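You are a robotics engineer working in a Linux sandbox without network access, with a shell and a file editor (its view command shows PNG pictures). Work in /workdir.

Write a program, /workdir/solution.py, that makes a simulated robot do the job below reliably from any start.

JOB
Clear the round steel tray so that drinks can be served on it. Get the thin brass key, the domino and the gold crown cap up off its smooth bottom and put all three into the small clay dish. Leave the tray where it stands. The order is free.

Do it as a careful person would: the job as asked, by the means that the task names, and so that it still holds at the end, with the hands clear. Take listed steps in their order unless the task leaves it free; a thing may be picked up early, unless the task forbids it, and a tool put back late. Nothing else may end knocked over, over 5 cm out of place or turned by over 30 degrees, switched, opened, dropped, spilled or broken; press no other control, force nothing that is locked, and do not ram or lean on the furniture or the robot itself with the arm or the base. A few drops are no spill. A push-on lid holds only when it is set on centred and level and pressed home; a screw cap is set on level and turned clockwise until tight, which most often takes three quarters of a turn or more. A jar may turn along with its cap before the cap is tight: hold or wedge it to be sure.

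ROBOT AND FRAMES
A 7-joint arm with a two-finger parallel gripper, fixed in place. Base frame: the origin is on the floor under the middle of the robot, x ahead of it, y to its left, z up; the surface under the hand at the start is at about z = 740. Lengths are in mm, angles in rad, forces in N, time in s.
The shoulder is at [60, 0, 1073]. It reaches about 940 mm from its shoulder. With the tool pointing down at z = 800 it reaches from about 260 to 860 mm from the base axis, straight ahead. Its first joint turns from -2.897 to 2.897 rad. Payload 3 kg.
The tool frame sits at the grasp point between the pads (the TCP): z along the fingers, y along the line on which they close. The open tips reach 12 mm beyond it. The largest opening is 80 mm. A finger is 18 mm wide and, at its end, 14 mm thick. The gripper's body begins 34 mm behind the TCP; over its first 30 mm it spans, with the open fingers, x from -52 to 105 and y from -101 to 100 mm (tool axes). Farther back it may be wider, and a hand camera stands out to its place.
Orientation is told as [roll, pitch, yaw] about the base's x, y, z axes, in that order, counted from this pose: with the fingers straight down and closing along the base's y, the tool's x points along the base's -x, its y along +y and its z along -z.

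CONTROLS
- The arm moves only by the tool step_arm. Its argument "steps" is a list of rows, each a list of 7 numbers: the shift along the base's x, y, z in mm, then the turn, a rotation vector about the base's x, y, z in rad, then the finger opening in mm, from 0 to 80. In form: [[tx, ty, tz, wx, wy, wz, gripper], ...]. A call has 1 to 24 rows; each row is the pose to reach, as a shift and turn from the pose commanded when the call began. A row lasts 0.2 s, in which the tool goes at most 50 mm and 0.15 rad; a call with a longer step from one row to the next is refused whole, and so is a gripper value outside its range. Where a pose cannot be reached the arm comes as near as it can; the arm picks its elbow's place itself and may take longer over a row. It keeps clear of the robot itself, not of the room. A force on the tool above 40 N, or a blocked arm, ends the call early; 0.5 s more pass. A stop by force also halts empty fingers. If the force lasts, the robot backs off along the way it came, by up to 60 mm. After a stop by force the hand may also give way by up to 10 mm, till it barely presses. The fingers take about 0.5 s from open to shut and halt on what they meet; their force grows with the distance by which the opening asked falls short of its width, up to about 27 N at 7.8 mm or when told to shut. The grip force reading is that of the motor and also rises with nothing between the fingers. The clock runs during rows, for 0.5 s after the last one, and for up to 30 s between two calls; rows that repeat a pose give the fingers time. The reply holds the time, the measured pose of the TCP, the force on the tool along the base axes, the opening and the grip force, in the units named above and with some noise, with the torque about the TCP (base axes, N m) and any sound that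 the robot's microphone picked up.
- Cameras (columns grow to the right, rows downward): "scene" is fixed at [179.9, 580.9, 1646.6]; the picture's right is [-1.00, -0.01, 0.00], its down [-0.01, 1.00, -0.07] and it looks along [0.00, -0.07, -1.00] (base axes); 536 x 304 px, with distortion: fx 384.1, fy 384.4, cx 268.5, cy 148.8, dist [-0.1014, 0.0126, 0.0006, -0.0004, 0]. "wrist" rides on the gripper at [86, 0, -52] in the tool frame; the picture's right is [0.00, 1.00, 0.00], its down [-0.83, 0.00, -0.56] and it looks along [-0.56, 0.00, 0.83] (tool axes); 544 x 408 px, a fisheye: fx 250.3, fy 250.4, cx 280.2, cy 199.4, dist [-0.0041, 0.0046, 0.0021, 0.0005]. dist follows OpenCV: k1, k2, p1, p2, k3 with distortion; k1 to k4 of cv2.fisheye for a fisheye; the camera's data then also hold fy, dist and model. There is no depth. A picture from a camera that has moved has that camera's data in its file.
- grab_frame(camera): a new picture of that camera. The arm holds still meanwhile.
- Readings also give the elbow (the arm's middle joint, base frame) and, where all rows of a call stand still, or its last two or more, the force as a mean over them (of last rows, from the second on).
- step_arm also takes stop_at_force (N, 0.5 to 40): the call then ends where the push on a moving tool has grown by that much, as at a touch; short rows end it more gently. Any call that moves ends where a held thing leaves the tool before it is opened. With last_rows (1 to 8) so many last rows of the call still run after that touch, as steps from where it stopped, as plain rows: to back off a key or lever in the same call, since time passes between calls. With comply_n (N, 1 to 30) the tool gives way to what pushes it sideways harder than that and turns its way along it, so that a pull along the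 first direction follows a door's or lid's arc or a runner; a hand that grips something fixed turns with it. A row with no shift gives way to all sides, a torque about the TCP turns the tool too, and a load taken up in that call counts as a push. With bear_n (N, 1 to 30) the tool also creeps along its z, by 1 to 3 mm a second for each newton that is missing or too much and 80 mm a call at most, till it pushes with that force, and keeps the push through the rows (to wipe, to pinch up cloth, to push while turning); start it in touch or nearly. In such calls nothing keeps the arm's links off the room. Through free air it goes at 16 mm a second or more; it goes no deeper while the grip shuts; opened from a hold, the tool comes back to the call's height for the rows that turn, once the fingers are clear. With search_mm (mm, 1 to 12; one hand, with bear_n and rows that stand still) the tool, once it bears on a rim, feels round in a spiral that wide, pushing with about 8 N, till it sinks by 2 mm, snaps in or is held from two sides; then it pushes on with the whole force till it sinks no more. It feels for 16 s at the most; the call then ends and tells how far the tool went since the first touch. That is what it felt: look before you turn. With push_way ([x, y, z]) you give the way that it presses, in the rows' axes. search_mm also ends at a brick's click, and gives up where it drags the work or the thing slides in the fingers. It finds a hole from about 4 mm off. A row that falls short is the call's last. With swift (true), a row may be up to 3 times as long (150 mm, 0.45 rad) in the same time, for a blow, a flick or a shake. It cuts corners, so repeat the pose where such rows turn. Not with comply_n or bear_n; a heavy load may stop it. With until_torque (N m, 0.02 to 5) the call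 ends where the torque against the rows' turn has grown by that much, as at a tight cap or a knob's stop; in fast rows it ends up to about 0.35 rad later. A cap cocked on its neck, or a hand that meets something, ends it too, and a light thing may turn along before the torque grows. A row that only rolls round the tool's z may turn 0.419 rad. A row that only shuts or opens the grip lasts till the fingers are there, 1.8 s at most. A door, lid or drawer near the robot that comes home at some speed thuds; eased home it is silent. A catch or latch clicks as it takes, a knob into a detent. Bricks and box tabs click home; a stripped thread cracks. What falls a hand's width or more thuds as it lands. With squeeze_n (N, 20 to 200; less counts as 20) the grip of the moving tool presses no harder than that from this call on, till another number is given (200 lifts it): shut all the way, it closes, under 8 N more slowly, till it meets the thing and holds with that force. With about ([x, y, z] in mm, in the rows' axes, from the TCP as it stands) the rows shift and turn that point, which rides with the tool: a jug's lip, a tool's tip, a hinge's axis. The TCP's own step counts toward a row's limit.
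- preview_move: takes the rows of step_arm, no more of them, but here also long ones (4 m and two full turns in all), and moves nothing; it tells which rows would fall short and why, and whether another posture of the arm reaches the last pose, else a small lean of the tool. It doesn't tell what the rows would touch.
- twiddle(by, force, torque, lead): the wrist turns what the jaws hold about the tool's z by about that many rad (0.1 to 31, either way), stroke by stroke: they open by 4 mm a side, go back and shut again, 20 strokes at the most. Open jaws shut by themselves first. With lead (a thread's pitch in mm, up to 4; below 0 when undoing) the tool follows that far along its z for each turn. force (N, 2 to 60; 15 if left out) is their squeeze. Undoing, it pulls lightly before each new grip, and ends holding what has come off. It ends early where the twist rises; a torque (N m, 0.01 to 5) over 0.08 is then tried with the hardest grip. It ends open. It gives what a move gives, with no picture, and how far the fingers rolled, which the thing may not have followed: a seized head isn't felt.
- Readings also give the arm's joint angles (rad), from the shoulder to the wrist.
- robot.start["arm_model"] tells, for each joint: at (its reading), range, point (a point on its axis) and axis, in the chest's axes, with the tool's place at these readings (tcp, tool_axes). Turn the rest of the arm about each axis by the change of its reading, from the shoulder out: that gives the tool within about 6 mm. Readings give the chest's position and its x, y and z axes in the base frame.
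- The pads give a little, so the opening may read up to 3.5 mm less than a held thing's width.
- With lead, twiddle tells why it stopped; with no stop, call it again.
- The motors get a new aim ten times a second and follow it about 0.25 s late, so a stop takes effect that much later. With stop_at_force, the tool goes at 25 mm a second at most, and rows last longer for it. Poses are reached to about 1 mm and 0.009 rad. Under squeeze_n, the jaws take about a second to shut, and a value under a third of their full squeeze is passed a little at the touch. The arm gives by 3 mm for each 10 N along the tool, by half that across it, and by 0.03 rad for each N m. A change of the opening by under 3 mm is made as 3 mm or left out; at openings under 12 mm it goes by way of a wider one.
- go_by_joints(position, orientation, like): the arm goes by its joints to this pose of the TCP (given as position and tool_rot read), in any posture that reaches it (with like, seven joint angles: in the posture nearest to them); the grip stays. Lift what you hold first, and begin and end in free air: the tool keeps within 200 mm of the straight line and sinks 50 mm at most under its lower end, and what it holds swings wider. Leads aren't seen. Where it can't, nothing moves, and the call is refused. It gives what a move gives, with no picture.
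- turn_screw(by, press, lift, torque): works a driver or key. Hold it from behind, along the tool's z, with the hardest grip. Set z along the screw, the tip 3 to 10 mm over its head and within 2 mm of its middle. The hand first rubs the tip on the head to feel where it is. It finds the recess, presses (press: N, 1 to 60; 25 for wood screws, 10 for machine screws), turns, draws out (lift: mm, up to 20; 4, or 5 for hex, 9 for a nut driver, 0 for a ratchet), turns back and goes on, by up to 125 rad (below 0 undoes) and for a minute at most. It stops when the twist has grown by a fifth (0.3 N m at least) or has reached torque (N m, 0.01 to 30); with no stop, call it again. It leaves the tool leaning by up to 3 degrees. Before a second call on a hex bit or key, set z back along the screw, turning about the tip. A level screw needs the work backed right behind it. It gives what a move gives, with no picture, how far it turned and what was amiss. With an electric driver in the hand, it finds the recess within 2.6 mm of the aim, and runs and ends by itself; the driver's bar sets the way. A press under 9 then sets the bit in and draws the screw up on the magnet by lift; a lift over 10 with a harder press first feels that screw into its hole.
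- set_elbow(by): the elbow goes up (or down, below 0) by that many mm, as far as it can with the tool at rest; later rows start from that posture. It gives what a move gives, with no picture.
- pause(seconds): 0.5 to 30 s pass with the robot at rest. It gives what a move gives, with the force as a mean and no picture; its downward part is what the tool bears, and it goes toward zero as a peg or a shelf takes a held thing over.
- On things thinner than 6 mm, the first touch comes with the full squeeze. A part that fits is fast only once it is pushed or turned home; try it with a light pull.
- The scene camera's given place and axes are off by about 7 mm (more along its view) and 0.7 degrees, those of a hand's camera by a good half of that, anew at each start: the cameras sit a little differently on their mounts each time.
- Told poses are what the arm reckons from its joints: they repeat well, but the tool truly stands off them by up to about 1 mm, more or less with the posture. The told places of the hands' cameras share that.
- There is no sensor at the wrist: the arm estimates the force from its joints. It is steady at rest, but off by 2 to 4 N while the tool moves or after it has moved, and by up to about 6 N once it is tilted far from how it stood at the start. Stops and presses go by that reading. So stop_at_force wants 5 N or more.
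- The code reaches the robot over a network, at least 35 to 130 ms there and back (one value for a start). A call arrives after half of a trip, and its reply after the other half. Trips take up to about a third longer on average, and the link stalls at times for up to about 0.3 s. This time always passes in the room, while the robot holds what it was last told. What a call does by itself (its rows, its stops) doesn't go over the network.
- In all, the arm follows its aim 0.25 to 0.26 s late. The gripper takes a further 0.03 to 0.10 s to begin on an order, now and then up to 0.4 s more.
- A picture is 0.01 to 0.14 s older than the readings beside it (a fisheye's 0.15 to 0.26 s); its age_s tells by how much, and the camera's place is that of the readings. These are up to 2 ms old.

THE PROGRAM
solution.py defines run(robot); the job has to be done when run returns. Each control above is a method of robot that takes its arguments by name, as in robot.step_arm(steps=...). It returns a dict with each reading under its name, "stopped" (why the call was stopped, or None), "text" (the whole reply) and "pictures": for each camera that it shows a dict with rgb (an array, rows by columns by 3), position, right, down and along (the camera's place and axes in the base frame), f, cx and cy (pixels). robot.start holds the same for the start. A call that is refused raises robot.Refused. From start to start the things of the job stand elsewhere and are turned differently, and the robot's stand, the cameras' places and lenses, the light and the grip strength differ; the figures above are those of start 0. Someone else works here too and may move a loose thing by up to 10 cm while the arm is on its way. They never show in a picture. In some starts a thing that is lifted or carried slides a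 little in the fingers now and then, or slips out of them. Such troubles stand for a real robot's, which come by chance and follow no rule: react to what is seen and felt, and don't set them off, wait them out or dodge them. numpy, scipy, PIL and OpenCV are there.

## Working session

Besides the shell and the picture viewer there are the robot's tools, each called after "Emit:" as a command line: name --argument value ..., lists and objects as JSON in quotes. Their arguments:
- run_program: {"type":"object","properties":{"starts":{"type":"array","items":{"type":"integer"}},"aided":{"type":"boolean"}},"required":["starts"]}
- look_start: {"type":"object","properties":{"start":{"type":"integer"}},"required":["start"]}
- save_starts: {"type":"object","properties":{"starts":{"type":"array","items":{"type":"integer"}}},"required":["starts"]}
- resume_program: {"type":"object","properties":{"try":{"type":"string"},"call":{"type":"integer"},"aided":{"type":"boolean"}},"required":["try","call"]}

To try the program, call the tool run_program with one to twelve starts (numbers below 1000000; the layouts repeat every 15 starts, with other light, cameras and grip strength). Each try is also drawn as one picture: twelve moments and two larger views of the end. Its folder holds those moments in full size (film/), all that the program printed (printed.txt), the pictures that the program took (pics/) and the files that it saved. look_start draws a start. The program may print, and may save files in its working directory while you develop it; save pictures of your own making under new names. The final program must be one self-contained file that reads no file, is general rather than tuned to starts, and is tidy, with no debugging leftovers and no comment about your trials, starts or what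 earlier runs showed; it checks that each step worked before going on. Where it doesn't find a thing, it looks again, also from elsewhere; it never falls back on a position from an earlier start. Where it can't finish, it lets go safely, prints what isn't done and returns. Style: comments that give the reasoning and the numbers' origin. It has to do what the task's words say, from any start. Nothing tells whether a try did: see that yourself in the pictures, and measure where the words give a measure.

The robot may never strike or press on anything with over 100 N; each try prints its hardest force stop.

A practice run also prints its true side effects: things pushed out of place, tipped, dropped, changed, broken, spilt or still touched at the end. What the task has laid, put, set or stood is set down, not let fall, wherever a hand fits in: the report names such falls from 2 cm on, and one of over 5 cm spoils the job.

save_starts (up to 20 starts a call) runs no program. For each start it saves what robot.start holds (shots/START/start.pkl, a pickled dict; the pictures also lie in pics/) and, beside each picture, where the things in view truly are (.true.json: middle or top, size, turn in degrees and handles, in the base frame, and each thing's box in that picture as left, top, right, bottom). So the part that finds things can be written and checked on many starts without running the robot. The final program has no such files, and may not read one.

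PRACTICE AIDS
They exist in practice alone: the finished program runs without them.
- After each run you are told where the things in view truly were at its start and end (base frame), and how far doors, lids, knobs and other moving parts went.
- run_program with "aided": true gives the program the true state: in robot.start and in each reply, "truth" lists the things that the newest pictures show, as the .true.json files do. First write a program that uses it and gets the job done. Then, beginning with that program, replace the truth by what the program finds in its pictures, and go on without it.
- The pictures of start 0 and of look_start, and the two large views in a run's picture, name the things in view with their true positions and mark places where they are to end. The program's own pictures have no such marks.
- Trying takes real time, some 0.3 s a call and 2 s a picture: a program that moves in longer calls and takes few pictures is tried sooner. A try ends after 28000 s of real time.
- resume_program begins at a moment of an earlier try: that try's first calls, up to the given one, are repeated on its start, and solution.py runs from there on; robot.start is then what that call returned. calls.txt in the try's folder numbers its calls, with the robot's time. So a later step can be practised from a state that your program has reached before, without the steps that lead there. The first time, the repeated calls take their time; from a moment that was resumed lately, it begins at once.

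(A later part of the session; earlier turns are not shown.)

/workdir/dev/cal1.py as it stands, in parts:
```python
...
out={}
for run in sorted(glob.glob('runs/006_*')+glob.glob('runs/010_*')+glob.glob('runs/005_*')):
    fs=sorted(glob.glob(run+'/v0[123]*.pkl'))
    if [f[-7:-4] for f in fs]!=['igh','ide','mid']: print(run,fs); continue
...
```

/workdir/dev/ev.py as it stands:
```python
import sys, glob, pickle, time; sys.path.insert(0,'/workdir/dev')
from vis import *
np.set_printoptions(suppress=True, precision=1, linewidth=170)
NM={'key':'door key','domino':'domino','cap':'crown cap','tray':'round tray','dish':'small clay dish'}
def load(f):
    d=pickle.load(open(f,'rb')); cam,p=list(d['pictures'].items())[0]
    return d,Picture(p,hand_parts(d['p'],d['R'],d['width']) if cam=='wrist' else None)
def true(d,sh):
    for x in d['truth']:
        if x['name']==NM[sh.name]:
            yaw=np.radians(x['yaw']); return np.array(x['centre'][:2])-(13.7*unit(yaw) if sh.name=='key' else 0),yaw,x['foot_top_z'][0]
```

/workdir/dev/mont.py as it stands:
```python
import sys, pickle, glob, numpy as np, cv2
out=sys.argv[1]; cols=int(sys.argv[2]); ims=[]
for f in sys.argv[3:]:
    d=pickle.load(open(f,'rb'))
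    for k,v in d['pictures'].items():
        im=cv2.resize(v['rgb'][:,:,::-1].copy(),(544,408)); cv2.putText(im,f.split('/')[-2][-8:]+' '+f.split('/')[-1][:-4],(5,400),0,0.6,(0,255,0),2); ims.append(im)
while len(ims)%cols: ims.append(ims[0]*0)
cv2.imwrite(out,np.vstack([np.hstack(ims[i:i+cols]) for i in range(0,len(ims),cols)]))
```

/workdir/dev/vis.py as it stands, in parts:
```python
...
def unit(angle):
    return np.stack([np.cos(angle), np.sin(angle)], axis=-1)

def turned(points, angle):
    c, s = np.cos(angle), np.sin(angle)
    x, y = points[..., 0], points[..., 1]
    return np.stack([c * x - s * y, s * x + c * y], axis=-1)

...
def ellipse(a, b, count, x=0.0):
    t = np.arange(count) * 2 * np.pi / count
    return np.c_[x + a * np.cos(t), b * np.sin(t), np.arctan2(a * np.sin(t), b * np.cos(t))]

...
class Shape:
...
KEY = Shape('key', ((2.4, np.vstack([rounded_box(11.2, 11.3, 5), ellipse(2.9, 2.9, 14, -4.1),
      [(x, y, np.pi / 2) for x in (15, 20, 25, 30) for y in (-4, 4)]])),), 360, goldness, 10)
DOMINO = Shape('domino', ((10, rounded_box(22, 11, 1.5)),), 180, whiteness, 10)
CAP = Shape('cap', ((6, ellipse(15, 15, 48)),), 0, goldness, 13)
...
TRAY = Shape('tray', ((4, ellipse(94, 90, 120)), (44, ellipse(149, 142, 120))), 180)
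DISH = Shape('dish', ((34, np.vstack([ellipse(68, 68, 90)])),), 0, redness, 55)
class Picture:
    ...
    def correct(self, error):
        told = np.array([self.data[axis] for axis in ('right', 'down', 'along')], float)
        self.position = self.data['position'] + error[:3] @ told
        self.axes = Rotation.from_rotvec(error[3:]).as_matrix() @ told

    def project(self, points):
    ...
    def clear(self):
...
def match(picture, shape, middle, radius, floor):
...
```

View /workdir/m.png

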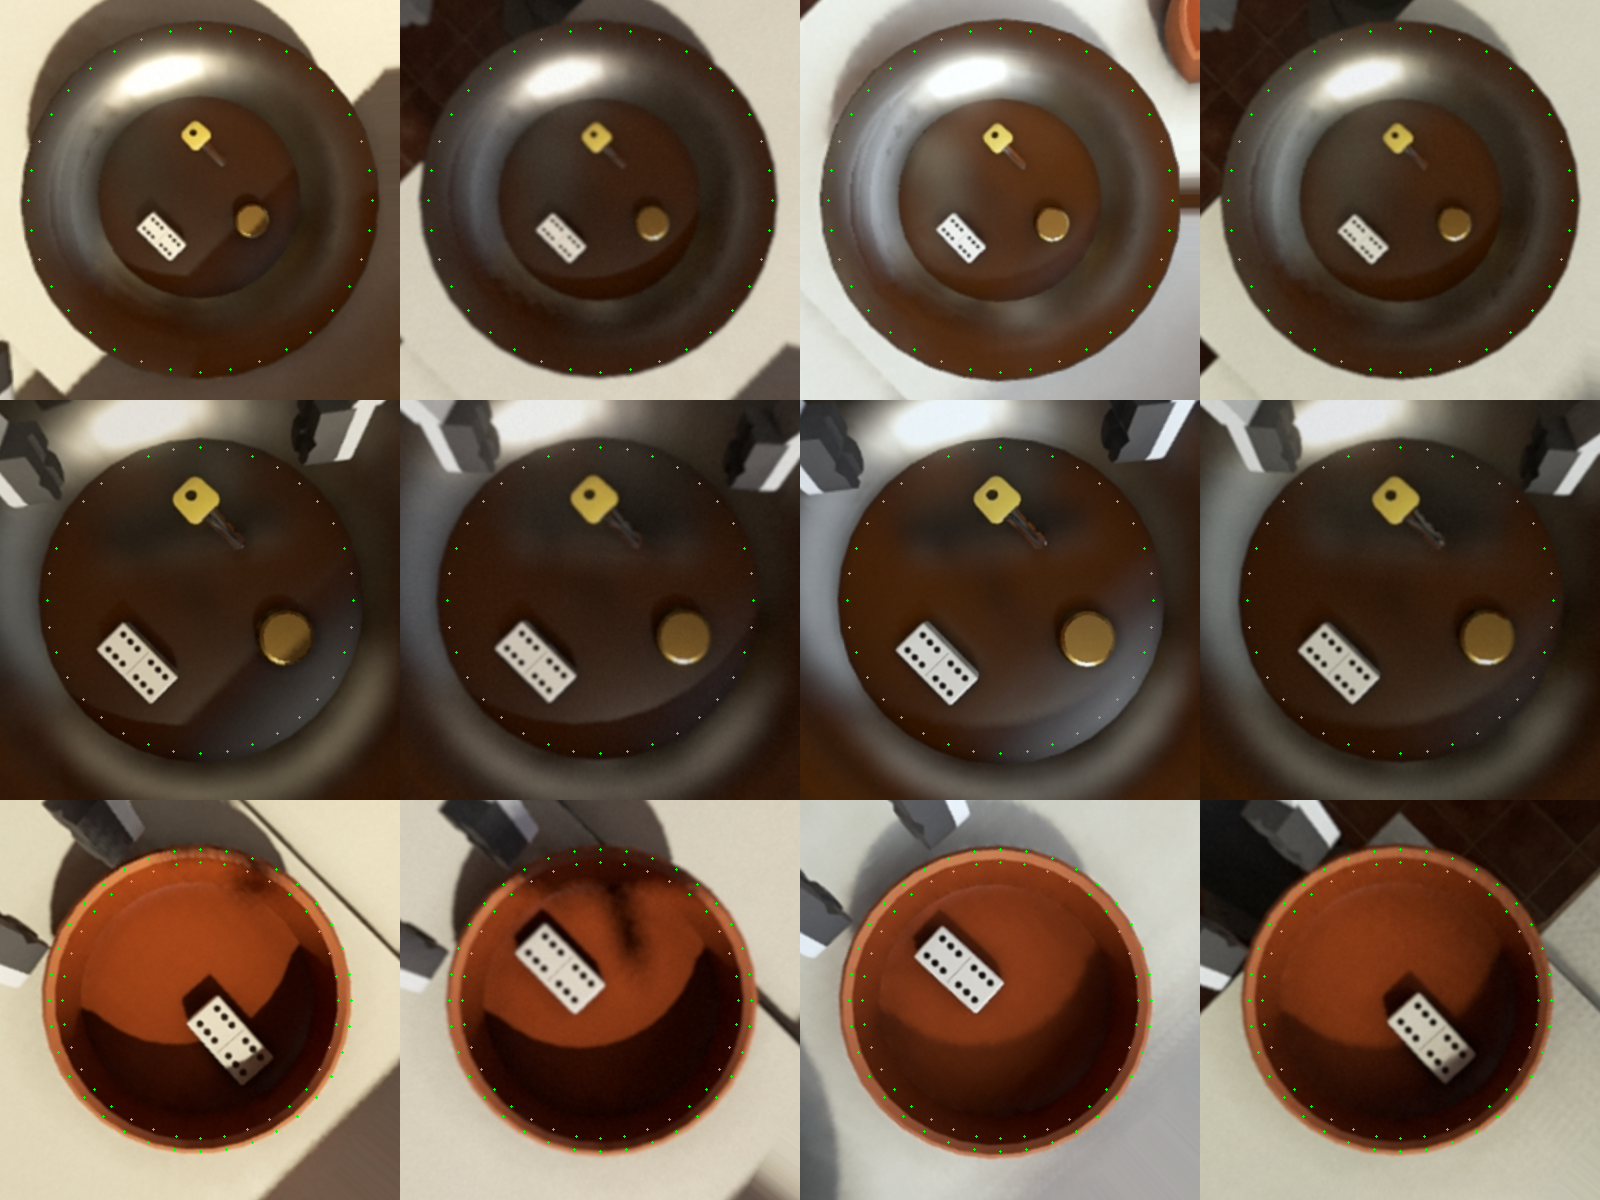

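```bash
cd /workdir; sed -n '/^def run/,$p' runs/009_start0/solution.py; tail -30 runs/009_start0/printed.txt | cut -c1-260; grep -l preview runs/*/solution.py; grep -h -A3 -i "preview\|would fall" runs/00[24]*/printed.txt | cut -c1-400 | head -20
```

```text
def run(robot):
    a=Arm(robot)
    def get(nm):
        x=dict([x for x in a.rep['truth'] if x['name']==nm][0]); x['c']=np.array(x['centre'][:2])-(13.5*unit(np.radians(x['yaw'])) if nm=='door key' else 0); return x
    def drag(nm,pitch,shift,press,yaw=240):
        ang=np.radians([yaw,pitch,0]); R=orientation(ang); t=get(nm); c=t['c']; tr=get('round tray')['c']
        corner=R@[-9 if pitch else 0,0,12]
        p=np.array([*(c-corner[:2]),t['foot_top_z'][1]-corner[2]])
        a.go([*a.p[:2],800]); a.go([*p[:2],800],ang,0); a.go(p+[0,0,8]); a.go(p-[0,0,4],ang,step=2,stop_at_force=6)
        dz=a.p[2]-p[2]; z=a.p[2]; f0=a.rep['contact_force']
        rows=[[0,0,-press,0,0,0,0]]+[[shift[0]*k/8,shift[1]*k/8,-press,0,0,0,0] for k in range(1,9)]
        r=a.note(robot.step_arm(steps=rows))
        f=r['contact_force']; z1=a.p[2]-z
        a.go(a.p+[0,0,15]); t1=get(nm)
        print(nm[-3:],'pitch',pitch,'press',press,'dz %.1f %.1f'%(dz,z1),'asked',shift,'got',t1['c']-c,'turn',t1['yaw']-t['yaw'],'tray',get('round tray')['c']-tr,'F',f0,f)
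    a.view([202,666],200,150,20,'x')
    for pitch,press in ((0,1),(25,0.5),(25,1),(25,2),(35,1.5)):
        drag('crown cap',pitch,(-30,-20),press); drag('crown cap',pitch,(28,18),press)
    for pitch,press in ((0,1),(25,1),(25,2)):
        drag('domino',pitch,(20,-30),press); drag('domino',pitch,(-18,28),press)
    for pitch,press in ((0,1),(20,1),(20,2)):
        drag('door key',pitch,(0,30),press); drag('door key',pitch,(0,-28),press)
cap pitch 0 press 1 dz 0.5 -0.1 asked (-30, -20) got [-20. -12.] turn 0.0 tray [0. 0.] F [0.4, -0.4, -0.9] [-0.7, 0.0, 2.6]
cap pitch 0 press 1 dz 0.2 0.2 asked (28, 18) got [19. 13.] turn 0.0 tray [0. 0.] F [-1.1, 0.8, -0.2] [-3.4, -0.7, 2.1]
cap pitch 25 press 0.5 dz 0.2 0.2 asked (-30, -20) got [-22. -14.] turn 0.0 tray [0. 0.] F [-0.6, -0.7, -0.4] [0.8, -0.2, 2.7]
cap pitch 25 press 0.5 dz 0.1 0.1 asked (28, 18) got [19. 14.] turn 0.0 tray [0. 0.] F [-1.3, -0.5, -0.7] [-1.6, -1.6, 2.1]
cap pitch 25 press 1 dz 0.3 -0.1 asked (-30, -20) got [-24. -16.] turn 1.0 tray [0. 0.] F [-0.6, -0.6, -0.3] [0.7, -0.8, 1.5]
cap pitch 25 press 1 dz 0.2 -0.1 asked (28, 18) got [19. 13.] turn 0.0 tray [0. 0.] F [-1.5, -0.6, -0.9] [-2.2, -2.1, 2.4]
cap pitch 25 press 2 dz 0.2 -0.1 asked (-30, -20) got [-28. -17.] turn 0.0 tray [0. 0.] F [-0.3, -1.8, 0.2] [0.7, 1.3, 1.0]
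   go [243.4 689.4 782. ] [240.02  24.92   0.  ] -> [ 0.7 -0.8 -3. ] [-0.05  0.    0.1 ] F [-0.2, -1.5, -2.4] w 0.0 t 68.5 None
cap pitch 25 press 2 dz 0.1 0.2 asked (28, 18) got [24. 17.] turn 0.0 tray [0. 0.] F [-1.0, -0.7, -1.0] [-2.3, -1.2, 2.7]
cap pitch 35 press 1.5 dz 0.3 -0.1 asked (-30, -20) got [-27. -17.] turn 1.0 tray [0. 0.] F [0.1, -1.9, -1.0] [0.6, 0.8, 2.4]
cap pitch 35 press 1.5 dz 0.2 0.2 asked (28, 18) got [25. 17.] turn 1.0 tray [0. 0.] F [-0.9, -0.3, -1.2] [-1.7, -0.3, 0.2]
ino pitch 0 press 1 dz 0.5 0.1 asked (20, -30) got [ 17. -27.] turn 0.0 tray [0. 0.] F [-0.6, -0.4, 0.1] [-1.6, 1.0, 1.5]
ino pitch 0 press 1 dz 0.6 -0.1 asked (-18, 28) got [-16.  26.] turn 0.0 tray [0. 0.] F [-1.9, -1.1, 1.7] [-0.1, -1.8, 1.2]
ino pitch 25 press 1 dz 0.6 -0.1 asked (20, -30) got [ 17. -27.] turn 0.0 tray [0. 0.] F [-0.5, -0.1, -1.3] [-1.0, -0.1, 1.7]
ino pitch 25 press 1 dz 0.7 -0.3 asked (-18, 28) got [-15.  25.] turn 0.0 tray [0. 0.] F [-0.4, -1.2, -0.8] [0.6, -2.6, 2.3]
   go [190.6 671.6 784.2] [240.01  24.92  -0.1 ] -> [ 1.1 -1.3 -2.7] [ 0.01 -0.23  0.1 ] F [-0.2, -0.2, -1.9] w 0.0 t 122.4 None
ino pitch 25 press 2 dz 0.8 -0.3 asked (20, -30) got [ 18. -28.] turn 0.0 tray [0. 0.] F [-0.8, -0.9, -0.8] [-1.3, 2.0, 1.3]
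   go [172.2 700.8 784.4] [239.79  24.81   0.  ] -> [-1.  -0.7 -2.7] [ 0.11 -0.11  0.  ] F [-1.0, 0.1, -1.9] w 0.0 t 129.8 None
ino pitch 25 press 2 dz 0.4 0.3 asked (-18, 28) got [-16.  26.] turn 0.0 tray [0. 0.] F [-0.1, -1.2, -0.9] [0.5, -1.9, 3.8]
key pitch 0 press 1 dz 0.9 -0.2 asked (0, 30) got [ 0. 25.] turn 0.0 tray [0. 0.] F [-1.3, -1.0, -0.3] [-1.8, -2.7, 3.1]
key pitch 0 press 1 dz 1.0 0.0 asked (0, -28) got [ -1. -21.] turn 0.0 tray [0. 0.] F [-1.3, -0.4, -0.2] [-1.5, 0.0, 2.8]
key pitch 20 press 1 dz 0.7 0.0 asked (0, 30) got [-0.33 25.34] turn -2.0 tray [0. 0.] F [-1.9, -0.9, -1.5] [-1.1, -1.8, 1.3]
key pitch 20 press 1 dz 0.8 0.0 asked (0, -28) got [  0.16 -19.17] turn 1.0 tray [0. 0.] F [-1.9, -0.7, -0.9] [-0.9, 1.5, 2.3]
   go [202.  650.7 776.1] [239.95  19.82  -0.11] -> [-0.9  0.4 -2.5] [ 0.04 -0.11 -0.11] F [-1.2, -1.9, -0.3] w 0.0 t 167.5 None
key pitch 20 press 2 dz 0.9 -0.2 asked (0, 30) got [ 0.84 27.17] turn -1.0 tray [0. 0.] F [-0.1, -0.6, -0.7] [0.0, -1.8, 3.8]
key pitch 20 press 2 dz 0.9 -0.2 asked (0, -28) got [ -0.67 -25.34] turn 2.0 tray [0. 0.] F [-0.7, -0.8, -0.2] [-1.2, 0.4, 3.4]
runs/004_start0/solution.py
{'stopped': None, 'text': 'would fall short: row 1 (row 1: the arm is stretched; short by 108.0 mm and 0.0 rad; no clear posture reaches the last pose from here)', 'would fall short': 'row 1 (row 1: the arm is stretched; short by 108.0 mm and 0.0 rad; no clear posture reaches the last pose from here)', 'truth': [{'name': 'domino', 'centre': [197.0, 669.0, 749.0], 'size': [44.0, 22.0, 10.0], 'yaw':
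{'stopped': None, 'text': 'every row is in reach', 'every row is in reach': '', 'truth': [{'name': 'domino', 'centre': [197.0, 669.0, 749.0], 'size': [44.0, 22.0, 10.0], 'yaw': 45.0, 'tilt': 0, 'foot_top_z': [744.0, 754.0]}, {'name': 'small clay dish', 'centre': [318.0, 429.0, 757.0], 'size': [136.0, 138.0, 35.0], 'yaw': -105.0, 'tilt': 0, 'foot_top_z': [740.0, 775.0]}, {'name': 'crown cap', 'cent
```

```bash
cd /workdir; python3 dev/mont.py m.png 4 runs/006_start17/v0[4-6]* runs/006_start17/v1[0167]* runs/006_start17/v09* runs/006_start10/*indish* runs/006_start19/*indish* | head; ls runs/006_start10 runs/006_start19
```

```text
runs/006_start10:
calls.txt
film
film.png
pics
printed.txt
solution.py
v01_high.pkl
v02_side.pkl
v03_mid.pkl
v04_pre.pkl
v05_lift.pkl
v06_dish.pkl
v07_indish.pkl
v08_mid.pkl
v09_pre.pkl
v10_lift.pkl
v11_indish.pkl
v12_search.pkl
v13_scene.pkl
v14_mid.pkl

runs/006_start19:
calls.txt
film
film.png
pics
printed.txt
solution.py
v01_high.pkl
v02_side.pkl
v03_mid.pkl
v04_pre.pkl
v05_lift.pkl
v06_dish.pkl
v07_indish.pkl
v08_mid.pkl
v09_pre.pkl
v10_lift.pkl
v11_dish.pkl
v12_indish.pkl
v13_mid.pkl
v14_pre.pkl
v15_lift.pkl
v16_dish.pkl
v17_indish.pkl
v18_empty.pkl
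```

View /workdir/m.png

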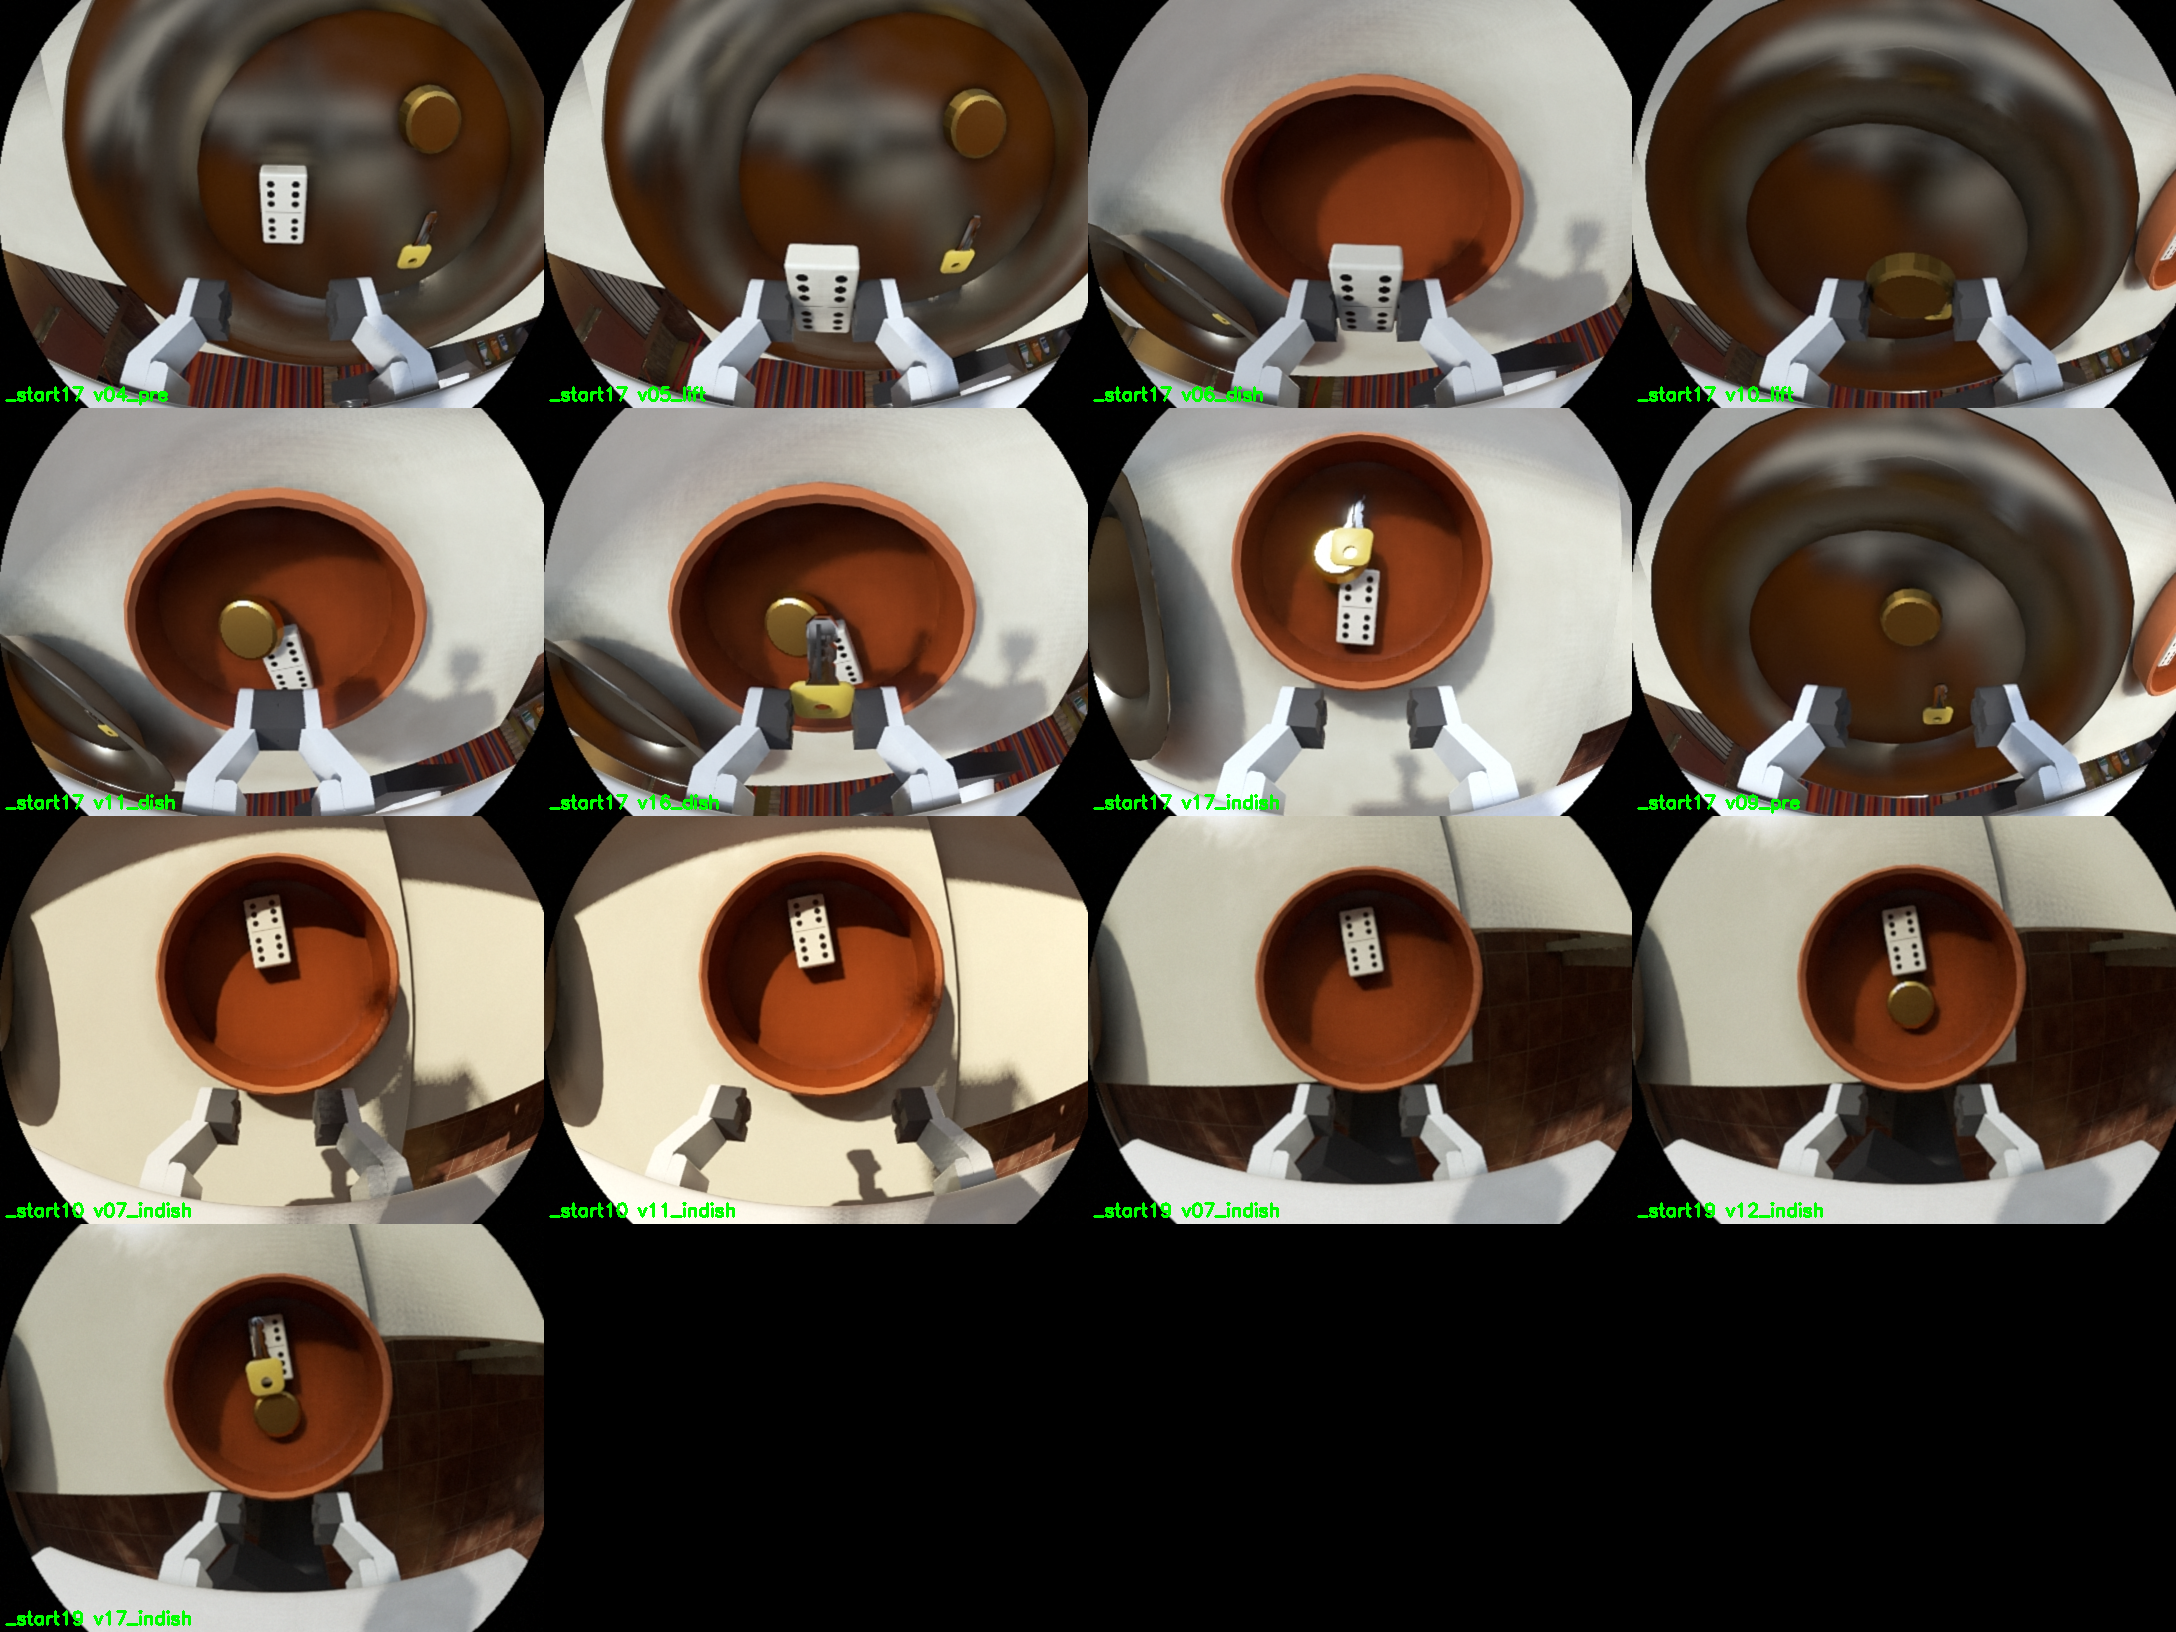

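```bash
cd /workdir; python3 - <<'EOF'
import re
s=open('dev/vis.py').read()
s=re.sub(r"TRAY = Shape.*\n","TRAY = Shape('tray', ((4.5, ellipse(96.8, 96.8, 120)), (44.6, ellipse(149, 149, 120))), 0)\n",s)
s=re.sub(r"DISH = Shape.*\n","DISH = Shape('dish', ((34, np.vstack([ellipse(69, 69, 90), ellipse(64, 64, 90)])),), 0, redness, 55)\n",s)
open('dev/vis.py','w').write(s)
EOF
cat > dev/t_scene.py <<'EOF'
from ev import *
import json
cal=pickle.load(open('dev/cal.pkl','rb'))
for i in range(15):
    s=pickle.load(open(f'shots/{i}/start.pkl','rb')); d={'truth':json.load(open(f'shots/{i}/pics/000_scene.true.json'))['things']}
    p=Picture(s['pictures']['scene']); mid=(p.position+p.axes[2]*(740-p.position[2])/p.axes[2][2])[:2]
    o=[]
    for sh in (TRAY,DISH):
        t=true(d,sh) or (true(d,DOMINO)[0]+[35,-35],)
        t0=time.time(); sc,xy,_=match(p,sh,mid,650,lambda xy:740)
        o.append('%s %.2f %s %.1fs'%(sh.name,sc,xy-t[0],time.time()-t0))
    print(i,*o)
for run in [r for r in cal if '006' in r]:
    o=[]
    for f in sorted(glob.glob(run+'/v*.pkl')):
        tag=f.split('_')[-1][:-4]
        if tag=='scene': continue
        d,p=load(f); p.correct(cal[run][:6])
        for sh in ((TRAY,) if tag in('high','side','mid','pre','empty') else (DISH,) if tag in ('dish','indish','search') else ()):
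            t=true(d,sh) or (true(load(run+'/v01_high.pkl')[0],DOMINO)[0]+[35,-35],)
            sc,xy,_=match(p,sh,t[0]+[20,20],120,lambda xy:740)
            o.append('%s %.2f/%.1f'%(tag,sc,np.linalg.norm(xy-t[0])))
    print(run[-2:],*o)
EOF
python3 dev/t_scene.py
```

```text
0 tray 0.56 [-2.1  2.6] 0.3s dish 0.45 [-4.8  6.1] 0.1s
1 tray 0.58 [-6.7  7.2] 0.2s dish 0.44 [-6.7  3.9] 0.1s
2 tray 0.59 [ 2.  10.5] 0.2s dish 0.48 [ 0.4 13.2] 0.1s
3 tray 0.42 [-14.1  -1.8] 0.2s dish 0.49 [-12.8  -4.2] 0.1s
4 tray 0.46 [ 2.3 13.4] 0.1s dish 0.49 [-2.9  7.9] 0.1s
5 tray 0.64 [ -4.  -14.5] 0.1s dish 0.52 [ -2.1 -17.6] 0.1s
6 tray 0.62 [4.4 3.5] 0.2s dish 0.45 [3.1 3.8] 0.1s
7 tray 0.48 [-0.9 -9.2] 0.3s dish 0.47 [-4.2 -6.8] 0.1s
8 tray 0.59 [-2.6  2.5] 0.2s dish 0.45 [-27.3 -30.8] 0.1s
9 tray 0.51 [-2.5 -1.8] 0.2s dish 0.49 [-4.9 -0.3] 0.1s
10 tray 0.47 [ -3.8 -17.3] 0.2s dish 0.46 [-14. -17.] 0.1s
11 tray 0.53 [-2.9 -6.4] 0.1s dish 0.48 [-5.6 -5.3] 0.1s
12 tray 0.47 [-5.1  0.7] 0.2s dish 0.49 [-5.  -3.2] 0.1s
13 tray 0.54 [ 3.5 -0.8] 0.2s dish 0.40 [-1.2 -2.4] 0.1s
14 tray 0.55 [10.5  2.9] 0.2s dish 0.44 [6.9 1.8] 0.1s
10 high 0.59/1.9 side 0.39/1.1 mid 0.42/1.0 pre 0.30/0.6 dish 0.09/2.6 indish 0.52/2.5 mid 0.41/1.7 pre 0.26/0.3 indish 0.59/1.7 search 0.56/1.2 mid 0.47/1.5
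16 high 0.61/2.7 side 0.39/1.3 mid 0.38/1.6 pre 0.29/1.1 dish 0.33/0.7 indish 0.60/0.6 mid 0.42/0.7 pre 0.36/0.7 dish 0.28/0.5 indish 0.55/1.1 mid 0.43/0.4 pre 0.29/0.6 dish 0.17/0.8 indish 0.40/1.4 empty 0.41/1.0
17 high 0.61/0.7 side 0.37/0.6 mid 0.47/0.8 pre 0.30/2.5 dish 0.08/4.3 indish 0.61/2.6 mid 0.45/1.0 pre 0.38/1.1 dish 0.10/1.2 indish 0.29/3.0 mid 0.46/1.0 pre 0.25/1.0 dish 0.08/4.6 indish 0.24/2.6 empty 0.44/1.2
19 high 0.64/0.7 side 0.37/1.2 mid 0.41/0.6 pre 0.31/2.2 dish 0.13/1.5 indish 0.60/1.8 mid 0.42/0.6 pre 0.37/1.1 dish 0.16/1.9 indish 0.60/2.0 mid 0.42/1.1 pre 0.27/2.4 dish 0.09/1.5 indish 0.59/1.6 empty 0.41/0.3
21 high 0.50/1.1 side 0.30/1.2 mid 0.26/1.5 pre 0.20/6.4 dish 0.13/5.6 indish 0.38/3.7 mid 0.24/3.4 pre 0.27/5.7 dish 0.23/3.6 indish 0.38/3.1 mid 0.29/1.7 pre 0.27/1.4 dish 0.13/3.9 indish 0.37/3.0 empty 0.23/5.6
26 high 0.63/1.6 side 0.36/1.8 mid 0.41/1.5 pre 0.28/3.2 dish 0.33/2.8 indish 0.61/3.6 mid 0.44/1.8 pre 0.35/1.5 pre 0.30/2.6 pre 0.31/1.4 dish 0.33/4.2 indish 0.59/3.4 search 0.42/4.4 mid 0.14/59.2 pre 0.10/53.8 dish 0.26/1.5 indish 0.42/3.8 mid 0.12/4.1 pre 0.27/2.6 dish 0.16/2.5 indish 0.32/3.4 empty 0.12/3.5
```

```bash
cd /workdir; cat > /tmp/b.py <<'EOF'
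import sys; sys.path.insert(0,'dev')
from ev import *
for run in ['runs/006_start21','runs/006_start17','runs/010_start31','runs/006_start26']:
    for f in sorted(glob.glob(run+'/v0[1-4]*.pkl')):
        d,p=load(f); print(f[9:],(p.position-d['p'])@d['R'],p.data.get('age_s'),d['p'],np.degrees(Rotation.from_matrix(d['R']@np.diag([-1,1,-1])).as_euler('yxz')),d['taken'] if 'taken' in d else '', p.data['f'],p.data['cx'],p.data['cy'])
print(p.data.keys())
EOF
python3 /tmp/b.py | cut -c1-220;  python3 dev/mont.py m.png 3 runs/006_start21/v0[1-3]* runs/006_start26/v1[0-5]*
```

```text
start21/v01_high.pkl [ 86.5   0.1 -51.7] 0.221 [ 21.5 556.  971.2] [  20.4    0.  -172.5]  250.3 280.2 199.4
start21/v02_side.pkl [ 86.2   0.1 -51.8] 0.241 [  7.9 568.4 854.4] [ 10.    0.2 177.2]  250.3 280.2 199.4
start21/v03_mid.pkl [ 86.   -0.1 -51.7] 0.237 [ 87.  513.7 823.5] [ 27.7  -0.2 -87.4]  250.3 280.2 199.4
start21/v04_pre.pkl [ 86.3  -0.  -51.8] 0.221 [ 48.6 599.8 812.7] [  -0.2   -2.9 -134.8]  250.3 280.2 199.4
start17/v01_high.pkl [ 85.6   0.1 -51.9] 0.202 [144.8 732.3 972.1] [ 19.9   0.1 178.6]  250.3 280.2 199.4
start17/v02_side.pkl [ 86.4   0.1 -51.7] 0.219 [134.  745.9 854.4] [ 10.2  -0.1 168.4]  250.3 280.2 199.4
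start17/v03_mid.pkl [ 86.3   0.  -51.9] 0.226 [201.8 679.7 823.4] [ 28.    0.  -96.3]  250.3 280.2 199.4
start17/v04_pre.pkl [ 86.1   0.1 -51.9] 0.228 [173.4 765.7 812.5] [  -0.2   -3.  -135.2]  250.3 280.2 199.4
start31/v01_high.pkl [ 86.2   0.2 -51.9] 0.219 [ 17.2 620.5 971.1] [  19.9   -0.2 -171.6]  250.3 280.2 199.4
start31/v02_side.pkl [ 86.1   0.3 -51.6] 0.23 [  3.1 632.5 854.1] [ 10.1   0.3 178.4]  250.3 280.2 199.4
start31/v03_mid.pkl [ 86.4  -0.1 -51.8] 0.233 [ 56.5 573.3 829.9] [  22.2   -0.3 -111.6]  250.3 280.2 199.4
start31/v04_pre.pkl [ 86.4   0.3 -51.9] 0.209 [ 42.8 665.3 811.3] [ -0.1   0.2 134.8]  250.3 280.2 199.4
start26/v01_high.pkl [ 86.1  -0.8 -52. ] 0.246 [ -4.2 526.2 971.4] [  20.1    0.1 -169.7]  250.3 280.2 199.4
start26/v02_side.pkl [ 87.   -0.1 -51.5] 0.218 [-19.1 538.  853.9] [  10.1    0.1 -179.8]  250.3 280.2 199.4
start26/v03_mid.pkl [ 86.5   1.2 -52. ] 0.217 [ 61.  486.5 823.3] [ 28.1  -0.1 -84.5]  250.3 280.2 199.4
start26/v04_pre.pkl [ 86.9  -0.1 -51.9] 0.218 [ 22.6 572.5 812.9] [  -0.4   -2.8 -135. ]  250.3 280.2 199.4
dict_keys(['position', 'right', 'down', 'along', 'f', 'cx', 'cy', 'fy', 'dist', 'model', 'age_s', 'rgb'])
```

View /workdir/m.png

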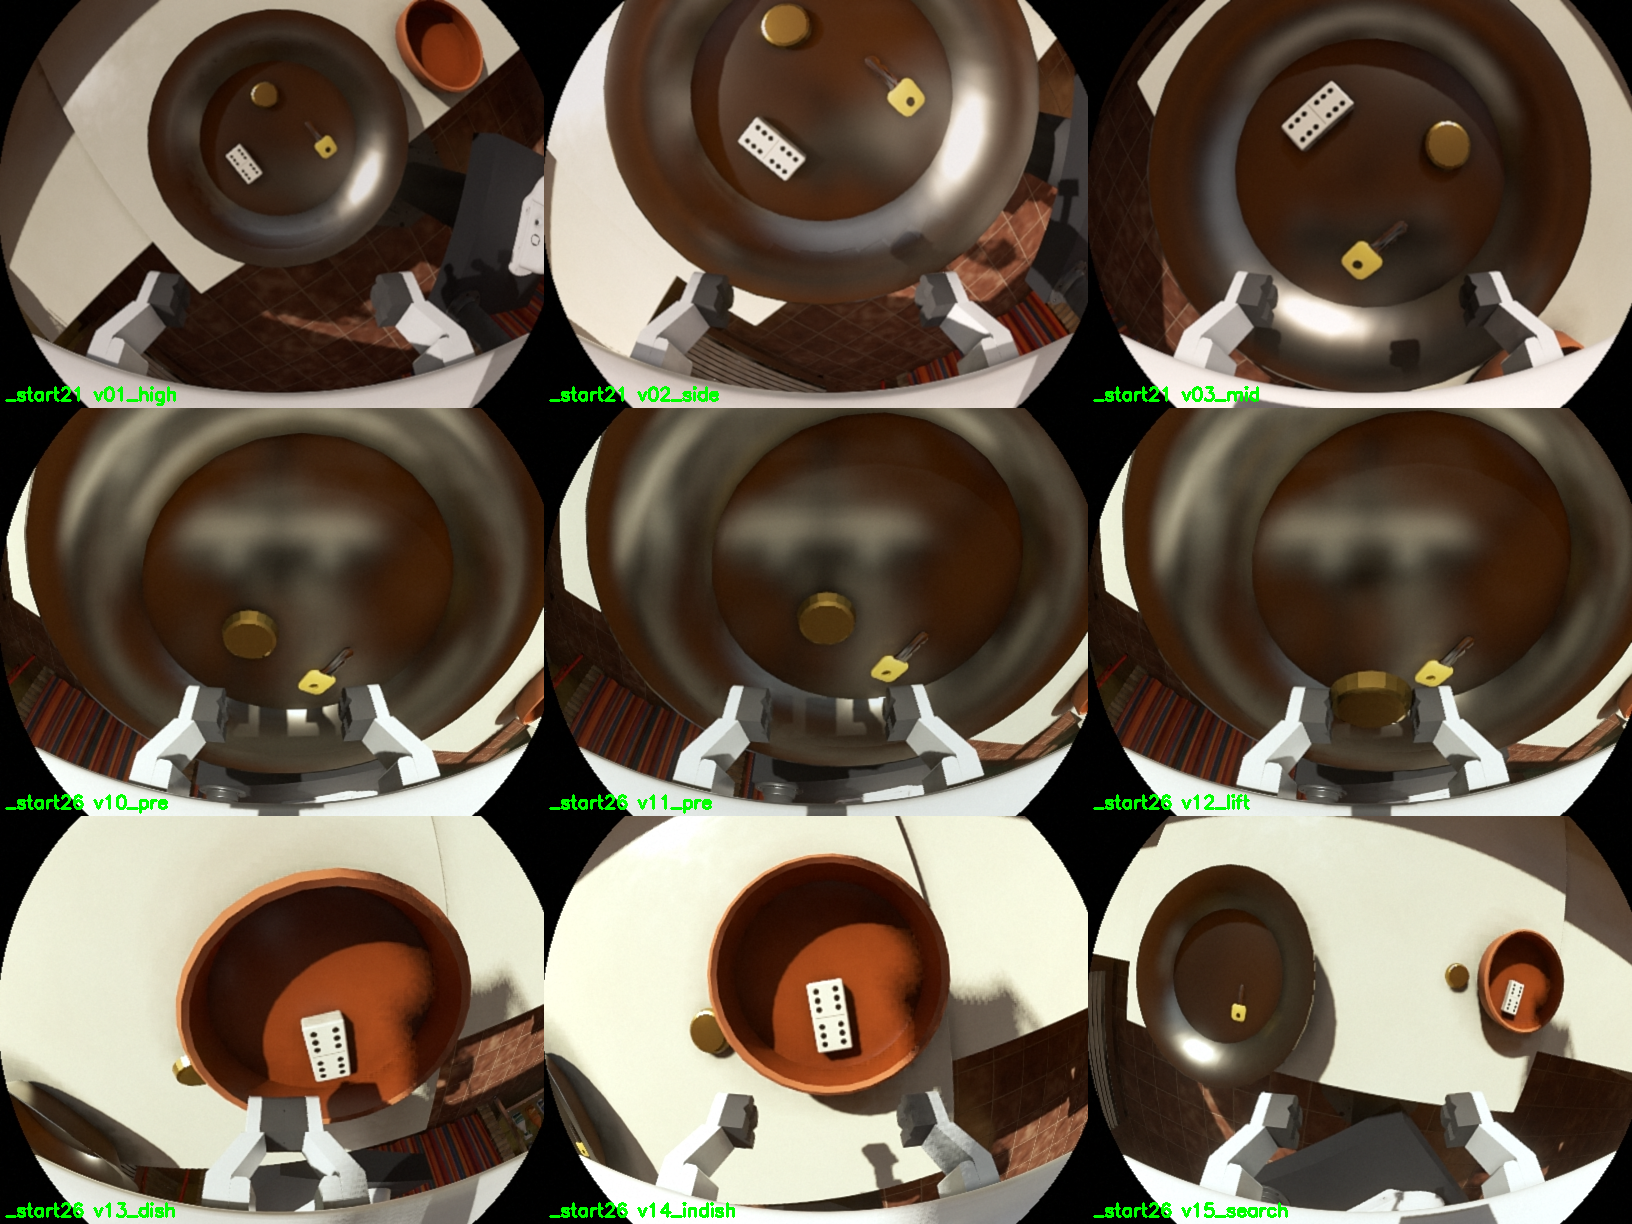

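```bash
cd /workdir; cat > dev/cal2.py <<'EOF'
from ev import *
FL={'tray':740,'dish':740}
def outline3(shape,pose):
    rows=[np.c_[pose[:2]+turned(o,pose[2]),np.full(len(o),FL.get(shape.name,744)+h),o[:,2]+pose[2]] for h,o in shape.outlines]
    return np.vstack(rows)
def edges(pic,shape,pose,span=2.5):
    o=outline3(shape,pose); px=pic.project(o[:,:3])
    tang=pic.project(o[:,:3]+np.c_[unit(o[:,3]+np.pi/2),np.zeros(len(o))])-px
    n=turned(tang,np.pi/2); n/=np.linalg.norm(n,axis=1,keepdims=True)
    off=np.linspace(-span,span,21); where=(px[:,None]+off[:,None]*n[:,None]).astype(np.float32)
    log=np.log(cv2.GaussianBlur(pic.rgb,(0,0),0.8)+25)
    sl=np.linalg.norm(cv2.remap(log,where+n[:,None].astype(np.float32)*0.7,None,cv2.INTER_LINEAR)-cv2.remap(log,where-n[:,None].astype(np.float32)*0.7,None,cv2.INTER_LINEAR),axis=2)
    k=sl.argmax(1); seen=cv2.remap(pic.clear(),where,None,cv2.INTER_NEAREST).all(1)
    ok=seen&(k>0)&(k<20)&(sl.max(1)>0.06)
    return ok,n[ok],(px+off[k][:,None]*n)[ok]
out={}
SH=[TRAY,DOMINO,KEY]+([CAP] if len(sys.argv)>1 else [])
allres=[]
for run in sorted(glob.glob('runs/006_*')+glob.glob('runs/010_*')+glob.glob('runs/005_*13')):
    L=[load(f) for f in sorted(glob.glob(run+'/v0[123]*.pkl'))]; err=np.zeros(6); t0=time.time()
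    T={sh:true(L[0][0],sh) or (true(L[0][0],DOMINO)[0]+[35,-35],) for sh in (TRAY,DOMINO,KEY,CAP)}
    for it in range(3):
        obs=[]; poses={}
        for d,p in L:
            p.correct(err)
            for sh in SH:
                s,xy,yaw=match(p,sh,T[sh][0],20,lambda xy:FL.get(sh.name,744))
                if sh in poses and sh.period: yaw+=np.radians(sh.period)*np.round((poses[sh][2]-yaw)/np.radians(sh.period))
                poses[sh]=np.r_[xy,yaw]
                obs.append((p,SH.index(sh),*edges(p,sh,poses[sh])))
        def res(x):
            r=[x[:3]/4,x[3:6]/0.007]
            for p,i,ok,n,px in obs:
                p.correct(x[:6]); pose=x[6+3*i:9+3*i]*[1,1,SH[i].period>0]
                r.append(((p.project(outline3(SH[i],pose)[ok,:3])-px)*n).sum(1))
            return np.concatenate(r)
        x0=np.r_[err,np.concatenate([poses[s] for s in SH])]
        s=least_squares(res,x0,loss='soft_l1' if it==0 else 'cauchy',f_scale=0.7,x_scale=np.r_[1,1,1,.003,.003,.003,[1,1,.03]*len(SH)]); err=s.x[:6]
    p=L[2][1]; p.correct(err)
    print(run[5:],'err',err[:3],np.degrees(err[3:6]),'med %.2f'%np.median(np.abs(s.fun)),[s.x[6+3*i:8+3*i]-T[sh][0] for i,sh in enumerate(SH)],match(p,CAP,T[CAP][0],20,lambda xy:744)[1]-T[CAP][0],'%.1fs'%(time.time()-t0))
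    out[run]=err
pickle.dump(out,open('dev/cal.pkl','wb'))
EOF
python3 dev/cal2.py | sed 's/array//g'; sed -i 's/^for i in range(15)/for i in range(0)/' dev/t_scene.py; python3 dev/t_scene.py
```

```text
005_start13 err [-3.2  5.3  4. ] [-0.7 -0.7  1.7] med 0.45 [([0.8, 0.4]), ([-0.3, -0.4]), ([ 1.8, -0.2])] [-0.2  2. ] 3.1s
006_start10 err [1.2 3.  4.5] [-0.2  0.   0.2] med 0.33 [([0.2, 0. ]), ([0.2, 0.6]), ([-0. , -0.4])] [-0.9  0.3] 2.9s
006_start16 err [ 0.6 -0.1 -3.5] [ 0.4 -0.1 -0.1] med 0.55 [([-1.2, -1. ]), ([-0.4,  0.7]), ([-0.8, -1.4])] [-1.1  0.3] 2.9s
006_start17 err [ 0.8  3.5 12.8] [-0.2  0.1  0. ] med 0.34 [([0.2, 0.2]), ([-0.9,  0.4]), ([ 0.4, -0.5])] [0.1 0.9] 3.3s
006_start19 err [ 0.7  0.4 -8.1] [ 0.1 -0.2  0.2] med 0.35 [([ 0.8, -0.1]), ([-0.3,  0.9]), ([-0.6, -0.6])] [0.2 0.7] 2.9s
006_start21 err [-1.  -3.   1.7] [ 0.3 -0.4 -0.1] med 0.38 [([1.7, 1.1]), ([1.1, 2.3]), ([0.1, 1. ])] [1.5 2.1] 2.9s
006_start26 err [-0.3  0.4  2.8] [-0.2 -0.1  0. ] med 0.36 [([ 1.1, -0.7]), ([0.6, 0. ]), ([ 0.2, -1.1])] [-0.2 -0.2] 2.9s
010_start31 err [ 0.7 -2.3 -6.7] [ 0.1  0.  -0.1] med 0.42 [([0.7, 1.3]), ([1.1, 2.6]), ([0.7, 1.1])] [0.6 2.4] 3.0s
010_start34 err [1.  1.6 1.5] [-0.6 -0.3  1.6] med 0.37 [([2.2, 0.9]), ([0.5, 0.3]), ([3.2, 0.3])] [0.9 3.1] 2.9s
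010_start35 err [ 5.9 -3.3 -4.4] [0.2 0.  0.1] med 0.45 [([ 0.8, -0.2]), ([0.4, 0.6]), ([ 1.2, -0.6])] [0.5 0.5] 3.0s
010_start37 err [ 0.5 -0.6 -3.1] [-0.1  0.4 -0.3] med 0.37 [([-0.4, -0.7]), ([-1. ,  0.1]), ([-0.4, -1.1])] [-0.6  0. ] 2.8s
10 high 0.60/0.4 side 0.40/0.3 mid 0.43/0.2 pre 0.30/1.0 dish 0.09/2.6 indish 0.54/2.3 mid 0.43/1.7 pre 0.27/0.9 indish 0.61/1.7 search 0.55/2.8 mid 0.48/1.8
16 high 0.64/2.2 side 0.38/1.3 mid 0.41/1.7 pre 0.30/1.1 dish 0.30/0.4 indish 0.63/0.7 mid 0.44/1.1 pre 0.38/0.6 dish 0.26/0.6 indish 0.58/1.4 mid 0.45/0.7 pre 0.30/0.6 dish 0.16/0.9 indish 0.46/1.5 empty 0.43/0.7
17 high 0.61/0.3 side 0.37/1.0 mid 0.50/0.6 pre 0.30/2.6 dish 0.08/3.7 indish 0.59/2.7 mid 0.46/1.2 pre 0.37/0.6 dish 0.12/2.6 indish 0.33/3.3 mid 0.50/1.4 pre 0.26/1.9 dish 0.08/4.3 indish 0.28/2.7 empty 0.46/1.5
19 high 0.66/0.6 side 0.39/1.0 mid 0.41/0.6 pre 0.30/2.8 dish 0.13/2.4 indish 0.60/2.0 mid 0.42/1.1 pre 0.37/1.1 dish 0.16/2.3 indish 0.60/2.0 mid 0.43/1.1 pre 0.30/2.3 dish 0.09/2.4 indish 0.59/1.6 empty 0.42/0.6
21 high 0.61/2.0 side 0.37/1.7 mid 0.44/2.4 pre 0.26/3.4 dish 0.14/2.1 indish 0.63/1.9 mid 0.43/2.8 pre 0.41/3.7 dish 0.24/0.9 indish 0.63/1.7 mid 0.44/1.4 pre 0.21/4.7 dish 0.16/1.8 indish 0.62/1.9 empty 0.41/3.1
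26 high 0.63/1.5 side 0.36/1.5 mid 0.41/1.2 pre 0.28/3.2 dish 0.33/2.8 indish 0.60/3.4 mid 0.43/1.4 pre 0.35/1.0 pre 0.30/2.5 pre 0.30/1.1 dish 0.32/4.0 indish 0.59/3.3 search 0.41/3.6 mid 0.14/57.7 pre 0.10/60.6 dish 0.26/1.3 indish 0.42/3.7 mid 0.12/3.1 pre 0.27/2.6 dish 0.16/2.5 indish 0.32/3.3 empty 0.12/2.9
```

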